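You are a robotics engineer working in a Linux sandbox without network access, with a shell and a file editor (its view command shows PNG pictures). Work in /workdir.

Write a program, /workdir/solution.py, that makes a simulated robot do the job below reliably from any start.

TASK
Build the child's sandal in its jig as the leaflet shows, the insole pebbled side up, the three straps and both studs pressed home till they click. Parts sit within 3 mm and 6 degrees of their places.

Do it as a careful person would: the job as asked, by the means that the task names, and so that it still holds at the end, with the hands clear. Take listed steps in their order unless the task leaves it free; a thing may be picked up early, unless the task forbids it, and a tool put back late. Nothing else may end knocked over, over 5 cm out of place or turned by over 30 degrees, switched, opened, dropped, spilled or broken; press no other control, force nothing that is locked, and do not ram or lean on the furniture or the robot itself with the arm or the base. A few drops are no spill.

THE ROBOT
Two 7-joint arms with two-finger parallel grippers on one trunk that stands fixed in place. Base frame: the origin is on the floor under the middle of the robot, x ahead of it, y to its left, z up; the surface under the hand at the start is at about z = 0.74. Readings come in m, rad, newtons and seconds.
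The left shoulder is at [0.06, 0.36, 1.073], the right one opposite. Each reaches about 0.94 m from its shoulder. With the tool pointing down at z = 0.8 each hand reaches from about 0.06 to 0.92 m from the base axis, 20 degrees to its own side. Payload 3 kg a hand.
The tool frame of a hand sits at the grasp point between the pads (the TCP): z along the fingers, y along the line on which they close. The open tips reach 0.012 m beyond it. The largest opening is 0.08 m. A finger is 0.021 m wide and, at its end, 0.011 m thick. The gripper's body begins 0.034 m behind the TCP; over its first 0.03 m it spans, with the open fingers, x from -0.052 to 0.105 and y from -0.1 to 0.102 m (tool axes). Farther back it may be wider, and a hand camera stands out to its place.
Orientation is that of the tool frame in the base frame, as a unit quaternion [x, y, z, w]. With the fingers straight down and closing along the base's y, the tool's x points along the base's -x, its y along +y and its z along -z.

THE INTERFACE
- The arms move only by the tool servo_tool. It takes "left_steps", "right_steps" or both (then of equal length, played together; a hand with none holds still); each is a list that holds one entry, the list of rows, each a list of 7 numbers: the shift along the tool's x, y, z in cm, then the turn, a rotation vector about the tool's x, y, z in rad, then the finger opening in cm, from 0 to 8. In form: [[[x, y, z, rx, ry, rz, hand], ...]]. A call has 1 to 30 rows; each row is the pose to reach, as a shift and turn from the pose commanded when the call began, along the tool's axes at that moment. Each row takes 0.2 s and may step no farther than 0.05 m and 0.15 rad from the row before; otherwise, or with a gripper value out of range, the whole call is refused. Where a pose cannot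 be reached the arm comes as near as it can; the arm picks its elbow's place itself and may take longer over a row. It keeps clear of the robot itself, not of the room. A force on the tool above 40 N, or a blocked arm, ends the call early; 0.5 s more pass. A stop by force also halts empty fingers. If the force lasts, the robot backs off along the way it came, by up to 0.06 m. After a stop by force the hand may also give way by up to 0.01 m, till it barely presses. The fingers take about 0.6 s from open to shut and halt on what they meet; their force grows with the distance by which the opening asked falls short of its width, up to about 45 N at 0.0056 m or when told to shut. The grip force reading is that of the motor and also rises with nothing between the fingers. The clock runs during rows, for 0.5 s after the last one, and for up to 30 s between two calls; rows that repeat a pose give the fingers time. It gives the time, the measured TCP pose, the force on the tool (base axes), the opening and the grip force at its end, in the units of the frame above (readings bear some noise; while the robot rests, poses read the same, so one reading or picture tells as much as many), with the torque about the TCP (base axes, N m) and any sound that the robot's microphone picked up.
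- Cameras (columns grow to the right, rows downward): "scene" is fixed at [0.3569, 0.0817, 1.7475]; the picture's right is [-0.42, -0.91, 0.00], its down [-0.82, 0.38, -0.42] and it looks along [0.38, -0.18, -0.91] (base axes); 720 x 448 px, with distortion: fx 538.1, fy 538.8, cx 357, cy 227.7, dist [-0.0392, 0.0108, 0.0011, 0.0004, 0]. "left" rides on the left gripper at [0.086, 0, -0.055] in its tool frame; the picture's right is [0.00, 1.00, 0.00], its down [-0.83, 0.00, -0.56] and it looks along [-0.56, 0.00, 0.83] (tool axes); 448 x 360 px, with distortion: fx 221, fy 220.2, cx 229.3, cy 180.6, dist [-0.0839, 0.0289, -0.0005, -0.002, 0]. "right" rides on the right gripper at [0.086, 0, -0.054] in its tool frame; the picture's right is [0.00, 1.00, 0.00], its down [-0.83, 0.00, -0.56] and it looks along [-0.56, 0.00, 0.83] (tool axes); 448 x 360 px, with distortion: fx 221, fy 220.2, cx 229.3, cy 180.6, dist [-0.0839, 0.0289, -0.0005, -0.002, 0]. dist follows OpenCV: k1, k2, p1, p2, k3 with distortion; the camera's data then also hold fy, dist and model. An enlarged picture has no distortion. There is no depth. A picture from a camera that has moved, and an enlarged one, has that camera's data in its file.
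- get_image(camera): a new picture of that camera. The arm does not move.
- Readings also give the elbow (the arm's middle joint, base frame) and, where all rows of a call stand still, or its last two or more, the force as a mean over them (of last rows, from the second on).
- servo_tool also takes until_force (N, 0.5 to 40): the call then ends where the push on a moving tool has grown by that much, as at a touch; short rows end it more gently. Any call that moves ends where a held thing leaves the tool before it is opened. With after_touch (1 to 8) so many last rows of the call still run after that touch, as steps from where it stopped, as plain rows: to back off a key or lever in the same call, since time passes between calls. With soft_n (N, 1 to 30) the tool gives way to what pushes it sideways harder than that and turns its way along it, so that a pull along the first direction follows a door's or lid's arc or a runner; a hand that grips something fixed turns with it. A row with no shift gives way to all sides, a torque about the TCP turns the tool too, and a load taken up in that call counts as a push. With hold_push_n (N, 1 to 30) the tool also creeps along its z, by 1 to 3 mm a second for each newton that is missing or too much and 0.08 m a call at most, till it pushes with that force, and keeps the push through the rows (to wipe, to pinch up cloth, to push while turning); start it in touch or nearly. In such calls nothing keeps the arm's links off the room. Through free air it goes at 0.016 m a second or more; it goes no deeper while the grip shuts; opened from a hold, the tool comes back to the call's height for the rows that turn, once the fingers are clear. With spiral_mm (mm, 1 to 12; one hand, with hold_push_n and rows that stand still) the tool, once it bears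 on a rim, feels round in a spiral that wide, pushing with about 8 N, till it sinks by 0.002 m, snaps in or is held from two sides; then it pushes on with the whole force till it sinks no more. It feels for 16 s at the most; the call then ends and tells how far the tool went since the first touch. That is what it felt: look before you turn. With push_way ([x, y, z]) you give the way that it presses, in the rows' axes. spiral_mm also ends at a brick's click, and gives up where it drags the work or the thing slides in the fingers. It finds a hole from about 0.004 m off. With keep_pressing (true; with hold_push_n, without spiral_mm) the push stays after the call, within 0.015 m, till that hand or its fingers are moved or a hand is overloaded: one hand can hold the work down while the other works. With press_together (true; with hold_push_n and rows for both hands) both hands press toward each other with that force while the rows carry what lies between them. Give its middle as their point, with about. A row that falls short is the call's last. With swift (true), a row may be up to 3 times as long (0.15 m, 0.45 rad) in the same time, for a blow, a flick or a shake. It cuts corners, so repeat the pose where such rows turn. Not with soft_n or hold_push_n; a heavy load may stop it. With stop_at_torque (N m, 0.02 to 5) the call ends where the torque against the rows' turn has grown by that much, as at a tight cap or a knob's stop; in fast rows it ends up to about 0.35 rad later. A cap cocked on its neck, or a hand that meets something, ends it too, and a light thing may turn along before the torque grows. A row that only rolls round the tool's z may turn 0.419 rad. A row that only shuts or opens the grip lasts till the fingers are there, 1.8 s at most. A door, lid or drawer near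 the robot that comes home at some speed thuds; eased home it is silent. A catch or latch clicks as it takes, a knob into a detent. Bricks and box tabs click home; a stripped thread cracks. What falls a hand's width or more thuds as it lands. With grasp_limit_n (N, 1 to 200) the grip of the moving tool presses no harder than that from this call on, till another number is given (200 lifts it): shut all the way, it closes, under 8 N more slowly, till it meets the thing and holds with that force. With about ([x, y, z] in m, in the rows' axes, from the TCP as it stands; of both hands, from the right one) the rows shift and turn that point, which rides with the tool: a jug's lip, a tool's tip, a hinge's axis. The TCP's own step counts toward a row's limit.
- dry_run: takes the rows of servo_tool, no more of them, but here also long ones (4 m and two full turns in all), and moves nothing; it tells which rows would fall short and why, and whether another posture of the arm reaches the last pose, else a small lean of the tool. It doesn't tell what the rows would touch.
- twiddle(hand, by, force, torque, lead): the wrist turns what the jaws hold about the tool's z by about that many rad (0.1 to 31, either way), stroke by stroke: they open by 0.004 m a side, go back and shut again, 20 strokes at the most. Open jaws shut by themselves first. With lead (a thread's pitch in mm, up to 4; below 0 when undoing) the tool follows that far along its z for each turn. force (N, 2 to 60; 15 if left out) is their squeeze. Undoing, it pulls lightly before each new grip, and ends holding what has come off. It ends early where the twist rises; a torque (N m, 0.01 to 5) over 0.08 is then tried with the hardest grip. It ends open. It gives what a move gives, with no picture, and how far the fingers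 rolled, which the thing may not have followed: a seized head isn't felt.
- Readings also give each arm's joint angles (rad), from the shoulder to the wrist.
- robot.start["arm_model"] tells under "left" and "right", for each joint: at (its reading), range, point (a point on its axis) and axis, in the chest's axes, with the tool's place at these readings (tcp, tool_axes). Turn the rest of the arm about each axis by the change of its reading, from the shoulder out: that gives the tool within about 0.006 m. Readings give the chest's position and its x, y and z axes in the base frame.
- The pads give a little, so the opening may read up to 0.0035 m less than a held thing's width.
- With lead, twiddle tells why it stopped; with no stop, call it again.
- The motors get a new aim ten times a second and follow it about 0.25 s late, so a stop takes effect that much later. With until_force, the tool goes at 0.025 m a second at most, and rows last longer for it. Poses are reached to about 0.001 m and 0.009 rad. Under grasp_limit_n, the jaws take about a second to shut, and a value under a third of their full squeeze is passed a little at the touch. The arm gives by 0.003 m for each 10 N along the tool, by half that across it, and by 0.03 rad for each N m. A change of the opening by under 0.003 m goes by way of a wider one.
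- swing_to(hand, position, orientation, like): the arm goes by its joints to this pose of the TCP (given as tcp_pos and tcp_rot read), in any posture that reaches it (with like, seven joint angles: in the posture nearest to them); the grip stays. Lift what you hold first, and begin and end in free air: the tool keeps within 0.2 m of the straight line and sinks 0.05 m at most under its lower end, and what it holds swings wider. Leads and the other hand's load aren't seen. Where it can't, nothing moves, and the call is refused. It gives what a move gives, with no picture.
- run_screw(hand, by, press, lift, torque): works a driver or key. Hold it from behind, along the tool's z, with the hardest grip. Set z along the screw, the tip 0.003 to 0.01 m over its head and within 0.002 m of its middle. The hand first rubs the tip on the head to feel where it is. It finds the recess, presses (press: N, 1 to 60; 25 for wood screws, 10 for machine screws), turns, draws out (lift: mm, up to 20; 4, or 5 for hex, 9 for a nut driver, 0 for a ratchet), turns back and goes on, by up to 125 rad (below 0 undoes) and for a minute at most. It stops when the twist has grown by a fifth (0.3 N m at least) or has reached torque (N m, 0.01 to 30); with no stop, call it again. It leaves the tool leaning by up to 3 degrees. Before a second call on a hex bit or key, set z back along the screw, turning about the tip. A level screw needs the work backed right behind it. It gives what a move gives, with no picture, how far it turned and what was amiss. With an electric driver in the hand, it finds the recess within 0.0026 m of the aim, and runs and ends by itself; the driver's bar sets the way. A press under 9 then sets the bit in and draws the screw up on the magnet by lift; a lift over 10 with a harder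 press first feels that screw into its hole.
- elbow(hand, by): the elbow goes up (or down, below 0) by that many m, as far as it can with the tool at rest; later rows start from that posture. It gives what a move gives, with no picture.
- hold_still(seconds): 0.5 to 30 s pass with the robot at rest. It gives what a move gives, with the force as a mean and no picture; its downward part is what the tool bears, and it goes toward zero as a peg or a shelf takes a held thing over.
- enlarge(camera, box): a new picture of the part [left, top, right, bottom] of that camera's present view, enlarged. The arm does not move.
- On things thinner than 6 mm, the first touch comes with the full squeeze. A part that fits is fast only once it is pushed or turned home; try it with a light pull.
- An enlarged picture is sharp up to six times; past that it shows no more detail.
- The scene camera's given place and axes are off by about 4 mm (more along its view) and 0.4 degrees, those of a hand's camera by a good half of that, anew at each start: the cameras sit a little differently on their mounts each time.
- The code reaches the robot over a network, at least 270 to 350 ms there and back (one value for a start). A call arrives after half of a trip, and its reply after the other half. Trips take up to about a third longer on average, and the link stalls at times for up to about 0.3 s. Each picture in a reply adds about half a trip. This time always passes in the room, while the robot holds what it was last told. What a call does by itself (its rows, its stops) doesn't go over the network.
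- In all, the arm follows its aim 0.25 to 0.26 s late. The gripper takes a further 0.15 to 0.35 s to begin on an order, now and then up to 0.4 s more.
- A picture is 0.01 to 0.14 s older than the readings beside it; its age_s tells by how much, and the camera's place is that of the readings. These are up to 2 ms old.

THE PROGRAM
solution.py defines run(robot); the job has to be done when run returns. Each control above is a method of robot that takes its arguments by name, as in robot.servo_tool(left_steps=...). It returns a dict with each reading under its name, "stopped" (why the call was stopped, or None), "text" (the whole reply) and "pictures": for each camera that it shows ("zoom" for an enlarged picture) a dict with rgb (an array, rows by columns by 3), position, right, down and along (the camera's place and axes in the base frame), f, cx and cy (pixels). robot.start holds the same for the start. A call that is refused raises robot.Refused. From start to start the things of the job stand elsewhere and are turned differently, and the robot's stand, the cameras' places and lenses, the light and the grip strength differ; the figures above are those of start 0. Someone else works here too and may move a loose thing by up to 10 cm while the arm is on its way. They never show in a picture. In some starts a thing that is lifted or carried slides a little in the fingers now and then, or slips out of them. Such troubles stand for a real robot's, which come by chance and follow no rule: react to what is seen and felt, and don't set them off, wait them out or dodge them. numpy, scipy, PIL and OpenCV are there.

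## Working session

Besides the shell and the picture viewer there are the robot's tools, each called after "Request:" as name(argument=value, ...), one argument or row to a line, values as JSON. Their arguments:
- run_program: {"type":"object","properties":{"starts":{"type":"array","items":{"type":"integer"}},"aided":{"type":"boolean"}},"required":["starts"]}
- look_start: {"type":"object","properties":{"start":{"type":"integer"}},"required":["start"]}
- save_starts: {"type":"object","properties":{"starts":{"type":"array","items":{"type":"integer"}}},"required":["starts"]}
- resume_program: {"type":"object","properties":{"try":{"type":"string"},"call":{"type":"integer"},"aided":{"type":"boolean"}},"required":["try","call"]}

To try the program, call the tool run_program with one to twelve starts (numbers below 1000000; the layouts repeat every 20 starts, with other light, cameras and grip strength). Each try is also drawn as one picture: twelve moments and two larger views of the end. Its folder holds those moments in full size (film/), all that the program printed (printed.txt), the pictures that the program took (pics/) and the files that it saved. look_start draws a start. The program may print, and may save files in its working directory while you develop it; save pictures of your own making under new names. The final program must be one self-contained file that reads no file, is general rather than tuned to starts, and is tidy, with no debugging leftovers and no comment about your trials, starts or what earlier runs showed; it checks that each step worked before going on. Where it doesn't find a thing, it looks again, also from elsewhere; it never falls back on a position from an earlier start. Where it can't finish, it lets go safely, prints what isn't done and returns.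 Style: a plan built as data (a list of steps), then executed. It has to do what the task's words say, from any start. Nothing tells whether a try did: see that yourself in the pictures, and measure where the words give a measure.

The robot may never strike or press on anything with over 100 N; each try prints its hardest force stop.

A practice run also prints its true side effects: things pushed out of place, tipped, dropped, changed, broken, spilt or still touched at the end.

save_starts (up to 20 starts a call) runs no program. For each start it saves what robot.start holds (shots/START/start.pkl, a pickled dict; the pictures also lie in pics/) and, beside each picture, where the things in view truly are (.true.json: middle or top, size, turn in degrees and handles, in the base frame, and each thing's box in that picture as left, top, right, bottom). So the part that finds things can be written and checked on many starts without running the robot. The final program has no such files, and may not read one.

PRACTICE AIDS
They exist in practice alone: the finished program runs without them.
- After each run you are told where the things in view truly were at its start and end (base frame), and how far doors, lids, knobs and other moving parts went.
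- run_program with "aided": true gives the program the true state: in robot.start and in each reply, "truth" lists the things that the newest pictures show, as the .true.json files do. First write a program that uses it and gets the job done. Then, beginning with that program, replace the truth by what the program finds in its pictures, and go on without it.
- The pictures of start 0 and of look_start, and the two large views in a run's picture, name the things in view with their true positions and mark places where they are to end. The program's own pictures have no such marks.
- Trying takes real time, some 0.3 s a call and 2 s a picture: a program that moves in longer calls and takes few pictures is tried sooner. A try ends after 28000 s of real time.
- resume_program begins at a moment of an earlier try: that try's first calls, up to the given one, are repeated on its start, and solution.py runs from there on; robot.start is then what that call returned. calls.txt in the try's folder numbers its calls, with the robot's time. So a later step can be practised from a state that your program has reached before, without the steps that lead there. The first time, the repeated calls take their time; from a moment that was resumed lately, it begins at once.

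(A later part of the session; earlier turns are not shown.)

Request:
run_program(
  starts=[20,21,22,23,24,25,26,27,28,29],
  aided=true,
)

```text
start 20: the program ran to its end; ended at 875 s after 393 calls; force stops 1, the hardest at 40 N; side effects: none; picture: runs/026_start20/film.png
truly, at the start (base frame, m): sandal jig middle [0.765, 0.015, 0.751], turned -90.0 degrees; sandal sole middle [0.703, 0.195, 0.769], turned -76.0 degrees; heel ring middle [0.66, -0.295, 0.76], turned -90.0 degrees; heel core middle [0.65, -0.235, 0.76], turned -90.0 degrees; shank middle [0.74, -0.295, 0.76], turned -90.0 degrees; ball cushion middle [0.817, -0.29, 0.76], turned -90.0 degrees; sandal insole middle [0.761, 0.314, 0.762], turned -85.0 degrees; toe strap middle [0.692, -0.181, 0.774], turned -99.0 degrees; instep strap middle [0.883, -0.276, 0.782], turned 115.0 degrees; heel strap middle [0.637, -0.368, 0.752], turned -105.0 degrees; pink stud middle [0.937, -0.291, 0.746], turned -13.0 degrees; yellow stud middle [0.74, -0.135, 0.754], turned 86.0 degrees; sole board middle [0.766, 0.25, 0.749], turned -85.0 degrees; strap board middle [0.765, -0.205, 0.766], turned -90.0 degrees
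truly, at the end (base frame, m): sandal jig middle [0.765, 0.015, 0.751], turned -90.0 degrees; sandal sole middle [0.765, 0.015, 0.763], turned -90.0 degrees; heel ring middle [0.66, -0.295, 0.76], turned -90.0 degrees; heel core middle [0.65, -0.235, 0.76], turned -90.0 degrees; shank middle [0.74, -0.295, 0.76], turned -90.0 degrees; ball cushion middle [0.777, -0.405, 0.744], turned -2.0 degrees; sandal insole middle [0.761, 0.314, 0.762], turned -85.0 degrees; toe strap middle [0.692, -0.181, 0.774], turned -99.0 degrees; instep strap middle [0.883, -0.276, 0.782], turned 115.0 degrees; heel strap middle [0.637, -0.368, 0.752], turned -105.0 degrees; pink stud middle [0.937, -0.291, 0.746], turned -13.0 degrees; yellow stud middle [0.74, -0.135, 0.754], turned 86.0 degrees; yellow-banded insole pair middle [0.644, 0.619, 0.749], turned -177.0 degrees; green-banded insole pair middle [0.738, 0.62, 0.749], turned 178.0 degrees; yellow duster middle [0.75, -0.574, 0.754]
Stopped, because the cushion would not go in. Not done: cushion, shank, ring, core, insole, toe strap, instep strap, heel strap, pink stud, yellow stud.

start 21: the program ran to its end; ended at 786 s after 440 calls; force stops 0; side effects: none; picture: runs/026_start21/film.png
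truly, at the start (base frame, m): sandal jig middle [0.665, -0.035, 0.751], turned -90.0 degrees; sandal sole middle [0.654, 0.162, 0.769], turned 83.0 degrees; heel ring middle [0.56, -0.345, 0.76], turned -90.0 degrees; heel core middle [0.55, -0.285, 0.76], turned -90.0 degrees; shank middle [0.64, -0.345, 0.76], turned -90.0 degrees; ball cushion middle [0.717, -0.34, 0.76], turned -90.0 degrees; sandal insole middle [0.69, 0.261, 0.762], turned -96.0 degrees; toe strap middle [0.64, -0.271, 0.774], turned -8.0 degrees; instep strap middle [0.626, -0.166, 0.782], turned 51.0 degrees; heel strap middle [0.642, -0.434, 0.752], turned 4.0 degrees; pink stud middle [0.525, -0.181, 0.754], turned -95.0 degrees; yellow stud middle [0.882, -0.323, 0.746], turned 118.0 degrees; sole board middle [0.683, 0.197, 0.749], turned -96.0 degrees; strap board middle [0.665, -0.255, 0.766], turned -90.0 degrees; yellow duster middle [0.651, -0.624, 0.754]; sample label middle [0.833, 0.555, 0.815], turned -90.0 degrees
truly, at the end (base frame, m): sandal jig middle [0.665, -0.035, 0.751], turned -90.0 degrees; sandal sole middle [0.665, -0.036, 0.763], turned -90.0 degrees; sandal insole middle [0.666, -0.036, 0.772], turned -90.0 degrees; toe strap middle [0.719, -0.036, 0.788], turned -90.0 degrees; instep strap middle [0.679, -0.034, 0.796], turned 90.0 degrees; heel strap middle [0.586, -0.035, 0.791], turned -90.0 degrees; pink stud middle [0.719, -0.036, 0.814], turned -44.0 degrees; yellow stud middle [0.679, -0.034, 0.83], turned 133.0 degrees; yellow-banded insole pair middle [0.544, 0.57, 0.749], turned -177.0 degrees; green-banded insole pair middle [0.638, 0.57, 0.749], turned 178.0 degrees; yellow duster middle [0.651, -0.624, 0.754]; orange-banded insole pair middle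 [0.732, 0.57, 0.749], turned -178.0 degrees
truly, parts that move: sample box right inner wall turns from 90 (shut) to 0 (open) degrees: 0 at the start, 0 to 0 on the way, 0 at the end
The sandal is built.

start 22: the program ran to its end; ended at 772 s after 439 calls; force stops 0; side effects: none; picture: runs/026_start22/film.png
truly, at the start (base frame, m): sandal jig middle [0.665, 0.015, 0.751], turned -90.0 degrees; sandal sole middle [0.702, 0.18, 0.769], turned -86.0 degrees; heel ring middle [0.56, -0.295, 0.76], turned -90.0 degrees; heel core middle [0.55, -0.235, 0.76], turned -90.0 degrees; shank middle [0.64, -0.295, 0.76], turned -90.0 degrees; ball cushion middle [0.717, -0.29, 0.76], turned -90.0 degrees; sandal insole middle [0.693, 0.304, 0.762], turned -86.0 degrees; toe strap middle [0.492, -0.248, 0.766], turned -93.0 degrees; instep strap middle [0.629, -0.388, 0.774], turned -15.0 degrees; heel strap middle [0.586, -0.155, 0.779], turned -90.0 degrees; pink stud middle [0.707, -0.228, 0.754], turned -151.0 degrees; yellow stud middle [0.788, -0.362, 0.746], turned 105.0 degrees; sole board middle [0.698, 0.24, 0.749], turned -86.0 degrees; strap board middle [0.665, -0.205, 0.766], turned -90.0 degrees
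truly, at the end (base frame, m): sandal jig middle [0.665, 0.015, 0.751], turned -90.0 degrees; sandal sole middle [0.664, 0.014, 0.763], turned -90.0 degrees; ball cushion middle [0.71, 0.013, 0.764], turned -90.0 degrees; sandal insole middle [0.664, 0.015, 0.772], turned -90.0 degrees; toe strap middle [0.718, 0.014, 0.788], turned -90.0 degrees; instep strap middle [0.678, 0.017, 0.796], turned 90.0 degrees; heel strap middle [0.585, 0.016, 0.791], turned -90.0 degrees; pink stud middle [0.718, 0.014, 0.814], turned 135.0 degrees; yellow stud middle [0.678, 0.017, 0.83], turned -176.0 degrees; yellow-banded insole pair middle [0.544, 0.62, 0.749], turned -177.0 degrees; yellow duster middle [0.651, -0.574, 0.754]; green-banded insole pair middle [0.638, 0.62, 0.749], turned 178.0 degrees; orange-banded insole pair middle [0.732, 0.62, 0.749], turned -178.0 degrees; sample box right inner wall middle [0.639, 0.803, 0.741], turned to 0.0 degrees (shut 90.0, open 0.0)
truly, parts that move: sample box right inner wall turns from 90 (shut) to 0 (open) degrees: 0 at the start, 0 to 0 on the way, 0 at the end
The sandal is built.

start 23: the program ran to its end; ended at 915 s after 472 calls; force stops 0; side effects: none; picture: runs/026_start23/film.png
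truly, at the start (base frame, m): sandal jig middle [0.615, 0.015, 0.751], turned -90.0 degrees; sandal sole middle [0.605, 0.184, 0.769], turned -88.0 degrees; heel ring middle [0.51, -0.295, 0.76], turned -90.0 degrees; heel core middle [0.5, -0.235, 0.76], turned -90.0 degrees; shank middle [0.59, -0.295, 0.76], turned -90.0 degrees; ball cushion middle [0.667, -0.29, 0.76], turned -90.0 degrees; sandal insole middle [0.601, 0.309, 0.762], turned -88.0 degrees; toe strap middle [0.614, -0.375, 0.766], turned 148.0 degrees; instep strap middle [0.908, -0.324, 0.774], turned 149.0 degrees; heel strap middle [0.602, -0.186, 0.76], turned -11.0 degrees; pink stud middle [0.695, -0.383, 0.746], turned 144.0 degrees; yellow stud middle [0.498, -0.394, 0.746], turned -137.0 degrees; strap board middle [0.615, -0.205, 0.766], turned -90.0 degrees; sole board middle [0.603, 0.245, 0.749], turned -88.0 degrees; yellow duster middle [0.601, -0.574, 0.754]
truly, at the end (base frame, m): sandal jig middle [0.615, 0.015, 0.751], turned -90.0 degrees; sandal sole middle [0.615, 0.014, 0.763], turned -90.0 degrees; sandal insole middle [0.615, 0.013, 0.772], turned -90.0 degrees; toe strap middle [0.669, 0.014, 0.788], turned 90.0 degrees; instep strap middle [0.629, 0.017, 0.796], turned -90.0 degrees; heel strap middle [0.536, 0.015, 0.791], turned -90.0 degrees; pink stud middle [0.669, 0.014, 0.814], turned 92.0 degrees; yellow stud middle [0.629, 0.017, 0.83], turned 88.0 degrees; yellow-banded insole pair middle [0.494, 0.62, 0.749], turned -177.0 degrees; yellow duster middle [0.601, -0.574, 0.754]; green-banded insole pair middle [0.588, 0.62, 0.749], turned 178.0 degrees; orange-banded insole pair middle [0.682, 0.62, 0.749], turned -178.0 degrees; sample label middle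 [0.783, 0.605, 0.815], turned -90.0 degrees
The sandal is built.

start 24: the program ran to its end; ended at 854 s after 471 calls; force stops 0; side effects: none; picture: runs/026_start24/film.png
truly, at the start (base frame, m): sandal jig middle [0.665, 0.015, 0.751], turned -90.0 degrees; sandal sole middle [0.685, 0.179, 0.769], turned -91.0 degrees; heel ring middle [0.56, -0.295, 0.76], turned -90.0 degrees; heel core middle [0.55, -0.235, 0.76], turned -90.0 degrees; shank middle [0.64, -0.295, 0.76], turned -90.0 degrees; ball cushion middle [0.717, -0.29, 0.76], turned -90.0 degrees; sandal insole middle [0.688, 0.304, 0.762], turned -91.0 degrees; toe strap middle [0.922, -0.291, 0.766], turned 156.0 degrees; instep strap middle [0.689, -0.221, 0.782], turned 28.0 degrees; heel strap middle [0.581, -0.132, 0.778], turned -46.0 degrees; pink stud middle [0.521, -0.38, 0.746], turned 104.0 degrees; yellow stud middle [0.648, -0.349, 0.746], turned 119.0 degrees; sole board middle [0.686, 0.239, 0.749], turned -91.0 degrees; strap board middle [0.665, -0.205, 0.766], turned -90.0 degrees; yellow-banded insole pair middle [0.544, 0.62, 0.749], turned -177.0 degrees
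truly, at the end (base frame, m): sandal jig middle [0.665, 0.015, 0.751], turned -90.0 degrees; sandal sole middle [0.665, 0.015, 0.763], turned -90.0 degrees; sandal insole middle [0.664, 0.015, 0.772], turned -90.0 degrees; toe strap middle [0.719, 0.014, 0.788], turned 90.0 degrees; instep strap middle [0.679, 0.017, 0.796], turned 90.0 degrees; heel strap middle [0.586, 0.016, 0.791], turned -90.0 degrees; pink stud middle [0.719, 0.014, 0.814], turned -43.0 degrees; yellow stud middle [0.679, 0.017, 0.83], turned 33.0 degrees; yellow-banded insole pair middle [0.544, 0.62, 0.749], turned -177.0 degrees; yellow duster middle [0.651, -0.574, 0.754]; green-banded insole pair middle [0.638, 0.62, 0.749], turned 178.0 degrees; orange-banded insole pair middle [0.732, 0.62, 0.749], turned -178.0 degrees; sample box right inner wall middle [0.639, 0.803, 0.741], turned to 0.0 degrees (shut 90.0, open 0.0)
truly, parts that move: sample box right inner wall turns from 90 (shut) to 0 (open) degrees: 0 at the start, 0 to 0 on the way, 0 at the end
The sandal is built.

start 25: the program ran to its end; ended at 1018 s after 568 calls; force stops 0; side effects: none; picture: runs/026_start25/film.png
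truly, at the start (base frame, m): sandal jig middle [0.615, 0.115, 0.751], turned -90.0 degrees; sandal sole middle [0.615, 0.274, 0.769], turned -90.0 degrees; heel ring middle [0.51, -0.195, 0.76], turned -90.0 degrees; heel core middle [0.5, -0.135, 0.76], turned -90.0 degrees; shank middle [0.59, -0.195, 0.76], turned -90.0 degrees; ball cushion middle [0.667, -0.19, 0.76], turned -90.0 degrees; sandal insole middle [0.615, 0.4, 0.762], turned -90.0 degrees; toe strap middle [0.861, -0.178, 0.766], turned 167.0 degrees; instep strap middle [0.85, -0.234, 0.774], turned 6.0 degrees; heel strap middle [0.583, -0.254, 0.755], turned -147.0 degrees; pink stud middle [0.629, -0.049, 0.754], turned 88.0 degrees; yellow stud middle [0.782, 0.032, 0.746], turned -168.0 degrees; strap board middle [0.615, -0.105, 0.766], turned -90.0 degrees; sole board middle [0.615, 0.335, 0.749], turned -90.0 degrees; yellow duster middle [0.601, -0.474, 0.754]; green buffing cloth middle [0.765, -0.482, 0.762]
truly, at the end (base frame, m): sandal jig middle [0.615, 0.115, 0.751], turned -90.0 degrees; sandal sole middle [0.615, 0.115, 0.763], turned -90.0 degrees; heel ring middle [0.546, 0.116, 0.764], turned 179.0 degrees; heel core middle [0.546, 0.116, 0.764], turned -114.0 degrees; shank middle [0.598, 0.12, 0.764], turned -90.0 degrees; ball cushion middle [0.66, 0.115, 0.764], turned -91.0 degrees; sandal insole middle [0.615, 0.115, 0.772], turned -89.0 degrees; toe strap middle [0.669, 0.115, 0.788], turned -90.0 degrees; instep strap middle [0.629, 0.118, 0.796], turned 90.0 degrees; heel strap middle [0.536, 0.116, 0.791], turned -90.0 degrees; pink stud middle [0.669, 0.115, 0.814], turned 38.0 degrees; yellow stud middle [0.629, 0.118, 0.83], turned 6.0 degrees; yellow-banded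 insole pair middle [0.494, 0.72, 0.749], turned -177.0 degrees; yellow duster middle [0.601, -0.474, 0.754]; green-banded insole pair middle [0.588, 0.72, 0.749], turned 178.0 degrees; sole board middle [0.615, 0.336, 0.749], turned -90.0 degrees
sole: the left hand was stopped (stopped in row 1 (left hand): the held thing left the tool; the commanded pose is now the measured one); looking again.
sole: the left hand was stopped (stopped (left hand): the held thing left the tool; the commanded pose is now the measured one); looking again.
The sandal is built.

start 26: the program ran to its end; ended at 904 s after 507 calls; force stops 0; side effects: none; picture: runs/026_start26/film.png
truly, at the start (base frame, m): sandal jig middle [0.615, 0.015, 0.751], turned -90.0 degrees; sandal sole middle [0.599, 0.177, 0.769], turned -87.0 degrees; heel ring middle [0.505, -0.305, 0.76], turned -88.0 degrees; heel core middle [0.493, -0.246, 0.76], turned -88.0 degrees; shank middle [0.585, -0.302, 0.76], turned -88.0 degrees; ball cushion middle [0.662, -0.294, 0.76], turned -88.0 degrees; sandal insole middle [0.594, 0.302, 0.762], turned -87.0 degrees; toe strap middle [0.708, -0.125, 0.774], turned 16.0 degrees; instep strap middle [0.647, -0.217, 0.782], turned 173.0 degrees; heel strap middle [0.678, -0.411, 0.752], turned 3.0 degrees; pink stud middle [0.804, -0.313, 0.746], turned -16.0 degrees; yellow stud middle [0.569, -0.166, 0.754], turned -121.0 degrees; sole board middle [0.597, 0.238, 0.749], turned -87.0 degrees; strap board middle [0.607, -0.211, 0.766], turned -88.0 degrees; sandal leaflet middle [0.92, -0.011, 0.873], turned -88.0 degrees; yellow duster middle [0.601, -0.574, 0.754]
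truly, at the end (base frame, m): sandal jig middle [0.615, 0.015, 0.751], turned -90.0 degrees; sandal sole middle [0.615, 0.015, 0.763], turned -90.0 degrees; sandal insole middle [0.614, 0.015, 0.772], turned -90.0 degrees; toe strap middle [0.669, 0.016, 0.788], turned 91.0 degrees; instep strap middle [0.629, 0.018, 0.796], turned 91.0 degrees; heel strap middle [0.536, 0.016, 0.791], turned -89.0 degrees; pink stud middle [0.669, 0.016, 0.814], turned -13.0 degrees; yellow stud middle [0.629, 0.018, 0.83], turned -16.0 degrees; yellow-banded insole pair middle [0.494, 0.62, 0.749], turned -177.0 degrees; yellow duster middle [0.601, -0.574, 0.754]; green-banded insole pair middle [0.588, 0.62, 0.749], turned 178.0 degrees; orange-banded insole pair middle [0.682, 0.62, 0.749], turned -178.0 degrees; sample box right inner wall middle [0.589, 0.803, 0.741], turned to 0.0 degrees (shut 90.0, open 0.0); sample box right wall top middle [0.589, 0.842, 0.741], turned to 0.0 degrees (shut 90.0, open 0.0); sample label middle [0.783, 0.605, 0.815], turned -90.0 degrees
truly, parts that move: sample box right inner wall turns from 90 (shut) to 0 (open) degrees: 0 at the start, 0 to 0 on the way, 0 at the end; sample box right wall top turns from 90 (shut) to 0 (open) degrees: 0 at the start, 0 to 0 on the way, 0 at the end
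shank: the shank is not as it should be in the fingers; looking again.
The sandal is built.

start 27: the program ran to its end; ended at 894 s after 506 calls; force stops 0; side effects: none; picture: runs/026_start27/film.png
truly, at the start (base frame, m): sandal jig middle [0.665, 0.065, 0.751], turned -90.0 degrees; sandal sole middle [0.671, 0.23, 0.769], turned -84.0 degrees; heel ring middle [0.571, -0.247, 0.76], turned -87.0 degrees; heel core middle [0.558, -0.188, 0.76], turned -87.0 degrees; shank middle [0.651, -0.243, 0.76], turned -87.0 degrees; ball cushion middle [0.728, -0.235, 0.76], turned -87.0 degrees; sandal insole middle [0.659, 0.354, 0.762], turned -84.0 degrees; toe strap middle [0.806, -0.212, 0.774], turned -115.0 degrees; instep strap middle [0.502, 0.081, 0.774], turned -76.0 degrees; heel strap middle [0.71, -0.148, 0.76], turned 81.0 degrees; pink stud middle [0.683, -0.034, 0.754], turned -71.0 degrees; yellow stud middle [0.869, -0.284, 0.746], turned -58.0 degrees; strap board middle [0.672, -0.152, 0.766], turned -87.0 degrees; sole board middle [0.665, 0.29, 0.749], turned -84.0 degrees; yellow duster middle [0.651, -0.524, 0.754]; green buffing cloth middle [0.815, -0.532, 0.762]
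truly, at the end (base frame, m): sandal jig middle [0.665, 0.065, 0.751], turned -90.0 degrees; sandal sole middle [0.664, 0.064, 0.763], turned -90.0 degrees; sandal insole middle [0.664, 0.065, 0.772], turned -90.0 degrees; toe strap middle [0.718, 0.063, 0.788], turned -90.0 degrees; instep strap middle [0.678, 0.066, 0.796], turned -90.0 degrees; heel strap middle [0.585, 0.066, 0.791], turned -90.0 degrees; pink stud middle [0.718, 0.063, 0.814], turned 31.0 degrees; yellow stud middle [0.678, 0.066, 0.83], turned -41.0 degrees; yellow-banded insole pair middle [0.544, 0.67, 0.749], turned -177.0 degrees; yellow duster middle [0.651, -0.524, 0.754]; green-banded insole pair middle [0.638, 0.67, 0.749], turned 178.0 degrees; orange-banded insole pair middle [0.732, 0.67, 0.749], turned -178.0 degrees
shank: the shank is not as it should be in the fingers; looking again.
The sandal is built.

start 28: the program ran to its end; ended at 862 s after 471 calls; force stops 0; side effects: none; picture: runs/026_start28/film.png
truly, at the start (base frame, m): sandal jig middle [0.565, -0.035, 0.751], turned -90.0 degrees; sandal sole middle [0.565, 0.124, 0.769], turned -90.0 degrees; heel ring middle [0.46, -0.345, 0.76], turned -90.0 degrees; heel core middle [0.45, -0.285, 0.76], turned -90.0 degrees; shank middle [0.54, -0.345, 0.76], turned -90.0 degrees; ball cushion middle [0.617, -0.34, 0.76], turned -90.0 degrees; sandal insole middle [0.565, 0.249, 0.762], turned -90.0 degrees; toe strap middle [0.535, -0.434, 0.766], turned 77.0 degrees; instep strap middle [0.593, -0.276, 0.782], turned -3.0 degrees; heel strap middle [0.877, -0.306, 0.752], turned 55.0 degrees; pink stud middle [0.635, -0.399, 0.746], turned -171.0 degrees; yellow stud middle [0.473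, -0.418, 0.746], turned -104.0 degrees; sole board middle [0.565, 0.185, 0.749], turned -90.0 degrees; strap board middle [0.565, -0.255, 0.766], turned -90.0 degrees; sandal leaflet middle [0.851, 0.001, 0.873], turned -91.0 degrees
truly, at the end (base frame, m): sandal jig middle [0.565, -0.035, 0.751], turned -90.0 degrees; sandal sole middle [0.565, -0.035, 0.763], turned -90.0 degrees; sandal insole middle [0.565, -0.036, 0.772], turned -90.0 degrees; toe strap middle [0.619, -0.035, 0.788], turned 91.0 degrees; instep strap middle [0.578, -0.033, 0.796], turned 90.0 degrees; heel strap middle [0.485, -0.035, 0.791], turned -90.0 degrees; pink stud middle [0.619, -0.035, 0.814], turned -80.0 degrees; yellow stud middle [0.578, -0.033, 0.83], turned 61.0 degrees; yellow-banded insole pair middle [0.444, 0.57, 0.749], turned -177.0 degrees; green-banded insole pair middle [0.538, 0.57, 0.749], turned 178.0 degrees; yellow duster middle [0.551, -0.624, 0.754]; orange-banded insole pair middle [0.632, 0.57, 0.749], turned -178.0 degrees; sample box right inner wall middle [0.539, 0.753, 0.741], turned to 0.0 degrees (shut 90.0, open 0.0); sample box right wall top middle [0.539, 0.792, 0.741], turned to 0.0 degrees (shut 90.0, open 0.0); sample label middle [0.733, 0.555, 0.815], turned -90.0 degrees; sample box right front ear middle [0.448, 0.847, 0.741], turned to -0.0 degrees (shut 90.0, open 0.0)
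truly, parts that move: sample box right inner wall turns from 90 (shut) to 0 (open) degrees: 0 at the start, 0 to 0 on the way, 0 at the end; sample box right wall top turns from 90 (shut) to 0 (open) degrees: 0 at the start, 0 to 0 on the way, 0 at the end; sample box right front ear turns from 90 (shut) to 0 (open) degrees: -0 at the start, -0 to -0 on the way, -0 at the end
The sandal is built.

start 29: the program ran to its end; ended at 478 s after 252 calls; force stops 0; side effects: none; picture: runs/026_start29/film.png
truly, at the start (base frame, m): sandal jig middle [0.715, -0.085, 0.751], turned -90.0 degrees; sandal sole middle [0.741, 0.098, 0.769], turned -95.0 degrees; heel ring middle [0.61, -0.395, 0.76], turned -90.0 degrees; heel core middle [0.6, -0.335, 0.76], turned -90.0 degrees; shank middle [0.69, -0.395, 0.76], turned -90.0 degrees; ball cushion middle [0.767, -0.39, 0.76], turned -90.0 degrees; sandal insole middle [0.675, 0.209, 0.762], turned -86.0 degrees; toe strap middle [0.722, -0.199, 0.774], turned 17.0 degrees; instep strap middle [0.744, -0.279, 0.782], turned -139.0 degrees; heel strap middle [0.614, -0.215, 0.766], turned 95.0 degrees; pink stud middle [0.634, -0.459, 0.746], turned -151.0 degrees; yellow stud middle [0.809, -0.32, 0.754], turned -5.0 degrees; sole board middle [0.679, 0.145, 0.749], turned -86.0 degrees; strap board middle [0.715, -0.305, 0.766], turned -90.0 degrees
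truly, at the end (base frame, m): sandal jig middle [0.715, -0.085, 0.751], turned -90.0 degrees; sandal sole middle [0.714, -0.086, 0.763], turned -90.0 degrees; heel ring middle [0.645, -0.086, 0.764], turned -8.0 degrees; heel core middle [0.646, -0.086, 0.764], turned 38.0 degrees; shank middle [0.699, -0.081, 0.764], turned 91.0 degrees; ball cushion middle [0.76, -0.086, 0.764], turned -90.0 degrees; sandal insole middle [0.675, 0.209, 0.762], turned -86.0 degrees; toe strap middle [0.722, -0.199, 0.774], turned 17.0 degrees; instep strap middle [0.744, -0.279, 0.782], turned -139.0 degrees; heel strap middle [0.614, -0.215, 0.766], turned 95.0 degrees; pink stud middle [0.634, -0.459, 0.746], turned -151.0 degrees; yellow stud middle [0.809, -0.32, 0.754], turned -5.0 degrees; sole board middle [0.679, 0.145, 0.749], turned -86.0 degrees; strap board middle [0.715, -0.305, 0.766], turned -90.0 degrees; yellow-banded insole pair middle [0.594, 0.52, 0.749], turned -177.0 degrees; sandal leaflet middle [1.037, -0.125, 0.873], turned -83.0 degrees
truly, parts that move: sample box right front ear turns from 90 (shut) to 0 (open) degrees: -0 at the start, -0 to -0 on the way, -0 at the end
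```

```bash
cd /workdir; tail -25 runs/026_start29/dev.txt | cut -c1-200; echo; sed -n '/DONE sole/,$p' runs/026_start20/dev.txt | cut -c1-190; grep -A8 "picked shank" runs/026_start2[67]/dev.txt | cut -c1-170 | head -50; cat runs/026_start20/printed.txt | head -20
```

```text
[240 454s] offset core [0.7,0.7] [0.7,0.1,-0.9] base (645.1,-85.9,763.7) y0.0 t0.0
[240 454s] DONE core
[244 461s] measure sole True (714.4,-86.0,763.0) y0.2 t0.2 [0.66, 0.65] 4.70
[248 471s] check cushion [0.9479941504962303, 0.7670257136379668] (np.float64(1.5443406263568153), np.float64(1.3206442312452709))
[248 471s] check shank [0.8750394047879863, 0.9177923084246322] (np.float64(1.315371679245763), np.float64(0.18244393396352812))
[248 471s] check ring [0.7879126669389679, 0.8034939028184518] (np.float64(1.0759940416027638), np.float64(0.3805347085491669))
[248 471s] check core [0.7112289750757188, 0.8407665102223656] (np.float64(0.569944612204831), np.float64(7.8585990643780494))
[252 478s] measure core True (645.5,-85.8,762.8) y-0.6 t0.0 [0.83, 0.91] 0.84
[252 478s] offset core [0.5,0.] [0.5,-0.1,-0.8] base (645.0,-85.7,763.7) y0.0 t0.0
[252 478s] Traceback (most recent call last):
  File "solution.py", line 2117, in run
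    try: _run(_Rec(robot,save))
         ~~~~^^^^^^^^^^^^^^^^^^
  File "solution.py", line 2033, in run
    builder.check(step)
    ~~~~~~~~~~~~~^^^^^^
  File "solution.py", line 1994, in check
    self.fit(self.done.pop(name), covered=name in LONG_PARTS)
    ~~~~~~~~^^^^^^^^^^^^^^^^^^^^^^^^^^^^^^^^^^^^^^^^^^^^^^^^^
  File "solution.py", line 2083, in new
    if after: after(r,_tm.process_time()-t,*a,**k)
              ~~~~~^^^^^^^^^^^^^^^^^^^^^^^^^^^^^^^
TypeError: _save() got an unexpected keyword argument 'covered'

[252 478s] END real 770.76 cpu 78.25

[93 165s] DONE sole
[98 176s] measure cushion True (817.4,-289.9,759.2) y-0.0 t0.1 [0.92, 0.96] 0.56
[98 176s] plan cushion right stage (777.5,-404.8,744.0) y90.0 t0.0 gap4.0 slack0.0 w46 tilt 0/0 8.52
[105 200s] picked cushion 44.90
[109 206s] hold 0.69 0.79 1.66
[109 206s] load shift [-0.,-0.1,-0.8] rot [-1.7,0.,-0.1] open 44.90
[111 209s] hold 0.86 0.86 0.35
[111 209s] load shift [0.,-0.,0.] rot [0.,-0.,0.] open 44.90
[122 227s] measure cushion True (777.6,-404.7,743.5) y89.8 t0.2 [0.89, 0.89] 0.75
[126 234s] measure sole True (765.3,14.6,762.2) y-0.3 t0.1 [0.71, 0.76] 1.00
[126 234s] plan cushion right stage (777.5,-404.8,744.1) y89.8 t0.2 gap4.0 slack5 w47.0 tilt 0/0 13.89
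[133 266s] picked cushion 44.80
[147 289s] measure cushion True (777.3,-403.8,743.3) y89.8 t0.1 [0.88, 0.94] 0.83
[151 296s] measure sole True (765.2,14.6,762.7) y-0.3 t0.2 [0.75, 0.69] 0.93
[151 296s] plan cushion right stage (777.5,-404.8,744.0) y89.8 t0.1 gap4.0 slack5 w49.0 tilt 0/0 11.22
[158 324s] picked cushion 46.10
[165 336s] STOP stopped in row 2 (right hand): the force on the tool passed its limit at 40 N (the readings are from after the stop); the commanded pose is now the measured one
[172 347s] measure cushion True (778.2,-405.1,743.5) y89.8 t0.1 [0.88, 0.89] 0.65
[176 355s] measure sole True (765.2,14.8,762.4) y-0.2 t0.1 [0.71, 0.78] 0.86
[176 355s] plan cushion right stage (777.5,-404.8,744.0) y89.8 t0.1 gap4.0 slack5 w49.0 tilt 0/0 8.75
[183 382s] picked cushion 45.90
[188 392s] felt 3.50 at [-0.1,0.3,1.8] [0.5,-0.1,1.4]
[197 406s] measure cushion True (777.5,-404.2,743.4) y89.5 t0.2 [0.9, 0.9] 0.56
[201 412s] measure sole True (765.5,14.7,762.2) y-0.2 t0.2 [0.71, 0.77] 0.69
[201 412s] plan cushion right stage (777.5,-404.8,744.1) y89.5 t0.2 gap4.0 slack5 w49.0 tilt 0/0 8.80
[208 439s] picked cushion 45.80
[213 450s] felt 3.50 at [0.1,-0.4,1.2] [-0.3,0.6,-0.3]
[222 463s] measure cushion True (777.4,-404.8,743.4) y89.3 t0.4 [0.82, 0.88] 0.59
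[226 471s] measure sole True (765.3,15.0,762.3) y-0.2 t0.1 [0.71, 0.77] 0.87
[226 471s] plan cushion right stage (777.5,-404.8,744.1) y89.3 t0.4 gap4.0 slack5 w49.0 tilt 0/0 9.58
[233 499s] picked cushion 46.30
[247 523s] measure cushion True (777.8,-405.7,743.2) y89.1 t0.2 [0.89, 0.9] 0.77
[251 530s] measure sole True (765.4,14.8,762.1) y-0.2 t0.2 [0.7, 0.75] 0.96
[251 530s] plan cushion right stage (777.5,-404.8,744.0) y89.1 t0.2 gap4.0 slack5 w49.0 tilt 0/0 11.76
[258 560s] picked cushion 45.90
[272 583s] measure cushion True (777.2,-405.0,743.4) y89.0 t0.3 [0.83, 0.87] 0.78
[276 592s] measure sole True (765.1,14.8,762.3) y-0.2 t0.1 [0.7, 0.77] 1.06
[276 592s] plan cushion right stage (777.5,-404.8,744.1) y89.0 t0.3 gap4.0 slack5 w49.0 tilt 0/0 9.25
[283 620s] picked cushion 46.20
[297 643s] measure cushion True (778.2,-404.8,743.2) y88.8 t0.1 [0.89, 0.92] 0.54
[301 651s] measure sole True (765.1,14.8,762.4) y-0.2 t0.1 [0.71, 0.78] 0.79
[301 651s] plan cushion right stage (777.5,-404.8,744.0) y88.8 t0.1 gap4.0 slack5 w49.0 tilt 0/0 10.36
[308 680s] picked cushion 45.90
[313 690s] felt 3.50 at [0.,0.2,1.4] [-0.2,-0.4,-0.4]
[322 703s] measure cushion True (777.9,-405.3,743.4) y88.8 t0.1 [0.89, 0.89] 0.52
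[326 710s] measure sole True (765.3,14.9,762.3) y-0.2 t0.2 [0.7, 0.77] 0.69
[326 710s] plan cushion right stage (777.5,-404.8,744.0) y88.8 t0.1 gap4.0 slack5 w49.0 tilt 0/0 8.88
[333 739s] picked cushion 45.70
[338 749s] felt 3.50 at [-0.3,-0.8,1.3] [-0.5,0.9,-0.3]
[347 762s] measure cushion True (777.3,-405.5,743.7) y88.8 t0.1 [0.79, 0.86] 0.77
[351 768s] measure sole True (765.1,14.7,762.5) y-0.2 t0.1 [0.71, 0.78] 0.84
[351 768s] plan cushion right stage (777.5,-404.8,744.0) y88.8 t0.1 gap4.0 slack5 w49.0 tilt 0/0 9.94
[358 797s] picked cushion 46.10
[372 820s] measure cushion True (777.7,-403.7,743.5) y88.4 t0.2 [0.85, 0.88] 0.56
[376 827s] measure sole True (765.2,14.9,762.6) y-0.3 t0.1 [0.69, 0.78] 0.88
[376 827s] plan cushion right stage (777.5,-404.8,744.1) y88.4 t0.2 gap4.0 slack5 w49.0 tilt 0/0 9.89
[383 855s] picked cushion 46.40
[388 866s] felt 3.50 at [0.,-0.1,1.7] [0.4,1.1,-0.6]
[391 871s] PRINT Stopped, because the cushion would not go in. Not done: cushion, shank, ring, core, insole, toe strap, instep strap, heel strap, pink stud, yellow stud.
[393 875s] END real 1253.45 cpu 167.88
runs/026_start26/dev.txt:[130 245s] picked shank 15.10
runs/026_start26/dev.txt-[135 254s] hold 0.56 0.56 0.31
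runs/026_start26/dev.txt-[135 254s] load shift [0.,-0.,1.] rot [-0.,0.,-0.] open 15.10
runs/026_start26/dev.txt-[137 256s] hold 0.23 0.23 0.37
runs/026_start26/dev.txt-[137 256s] PRINT shank: the shank is not as it should be in the fingers; looking again.
runs/026_start26/dev.txt-[143 270s] felt 3.50 at [-0.4,-0.3,2.1] [-0.4,0.,0.4]
runs/026_start26/dev.txt-[153 289s] measure insole True (593.9,303.1,761.0) y2.7 t0.1 [0.89, 0.93] 0.84
runs/026_start26/dev.txt-[158 301s] measure ring True (505.2,-304.5,760.0) y-33.4 t0.5 [0.72, 0.77] 1.07
runs/026_start26/dev.txt-[162 308s] measure core True (492.6,-245.1,760.1) y21.1 t0.0 [0.69, 0.76] 0.91
--
runs/026_start26/dev.txt:[197 376s] picked shank 14.80
runs/026_start26/dev.txt-[202 383s] hold 0.47 0.45 0.26
runs/026_start26/dev.txt-[202 383s] load shift [-0.1,0.1,-0.5] rot [0.,0.,0.] open 14.80
runs/026_start26/dev.txt-[204 385s] hold 0.39 0.39 0.30
runs/026_start26/dev.txt-[204 385s] load shift [-0.1,0.,0.1] rot [0.,0.,0.] open 14.80
runs/026_start26/dev.txt-[205 387s] mouth 11.66 11.82 [0.,0.] [-0.3,0.] [0.4,-0.1,-0.2] [30.,-10.,30.]
runs/026_start26/dev.txt-[206 389s] mouth 10.16 9.82 [0.,-0.] [0.3,0.2] [0.1,0.9,-0.1] [20.,0.,50.]
runs/026_start26/dev.txt-[207 390s] felt 3 at [0.4,0.3,0.4] [-0.5,0.4,-0.2]
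runs/026_start26/dev.txt-[216 404s] measure shank True (598.3,21.1,763.7) y1.5 t0.2 [0.99, 0.97] 0.63
--
runs/026_start27/dev.txt:[133 236s] picked shank 14.90
runs/026_start27/dev.txt-[138 243s] hold 0.25 0.24 0.39
runs/026_start27/dev.txt-[138 243s] load shift [0.,-0.3,0.2] rot [0.,-0.,0.] open 14.90
runs/026_start27/dev.txt-[140 245s] hold 0.22 0.22 0.37
runs/026_start27/dev.txt-[140 245s] PRINT shank: the shank is not as it should be in the fingers; looking again.
runs/026_start27/dev.txt-[146 257s] felt 3.50 at [0.3,0.5,2.5] [-1.2,0.4,-0.1]
runs/026_start27/dev.txt-[155 272s] measure insole True (658.9,353.6,761.1) y5.7 t0.1 [0.95, 0.91] 0.74
runs/026_start27/dev.txt-[159 280s] measure ring True (571.4,-247.5,759.4) y8.6 t0.8 [0.72, 0.78] 0.94
runs/026_start27/dev.txt-[163 287s] measure core True (558.7,-188.1,759.6) y37.7 t0.6 [0.86, 0.87] 0.82
--
runs/026_start27/dev.txt:[200 363s] picked shank 14.50
runs/026_start27/dev.txt-[205 369s] hold 0.46 0.45 0.62
runs/026_start27/dev.txt-[205 369s] load shift [0.1,-0.,1.] rot [-0.,0.,0.] open 14.50
runs/026_start27/dev.txt-[207 371s] hold 0.70 0.68 0.61
runs/026_start27/dev.txt-[207 371s] load shift [0.,0.,0.1] rot [-0.,0.,0.] open 14.50
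runs/026_start27/dev.txt-[208 373s] mouth 9.80 9.97 [0.,0.] [-0.2,-0.2] [0.2,0.7,0.] [-10.,0.,-20.]
runs/026_start27/dev.txt-[209 375s] mouth 7.60 7.47 [0.,0.1] [-0.3,-0.3] [0.3,-0.8,-0.1] [20.,10.,20.]
runs/026_start27/dev.txt-[219 389s] measure shank True (647.9,70.3,763.1) y-0.0 t0.1 [0.92, 0.97] 0.61
runs/026_start27/dev.txt-[219 389s] offset shank [0.7,0.1] [-0.6,0.3,-0.6] base (664.4,65.2,763.0) y-0.0 t0.0
Stopped, because the cushion would not go in. Not done: cushion, shank, ring, core, insole, toe strap, instep strap, heel strap, pink stud, yellow stud.
```

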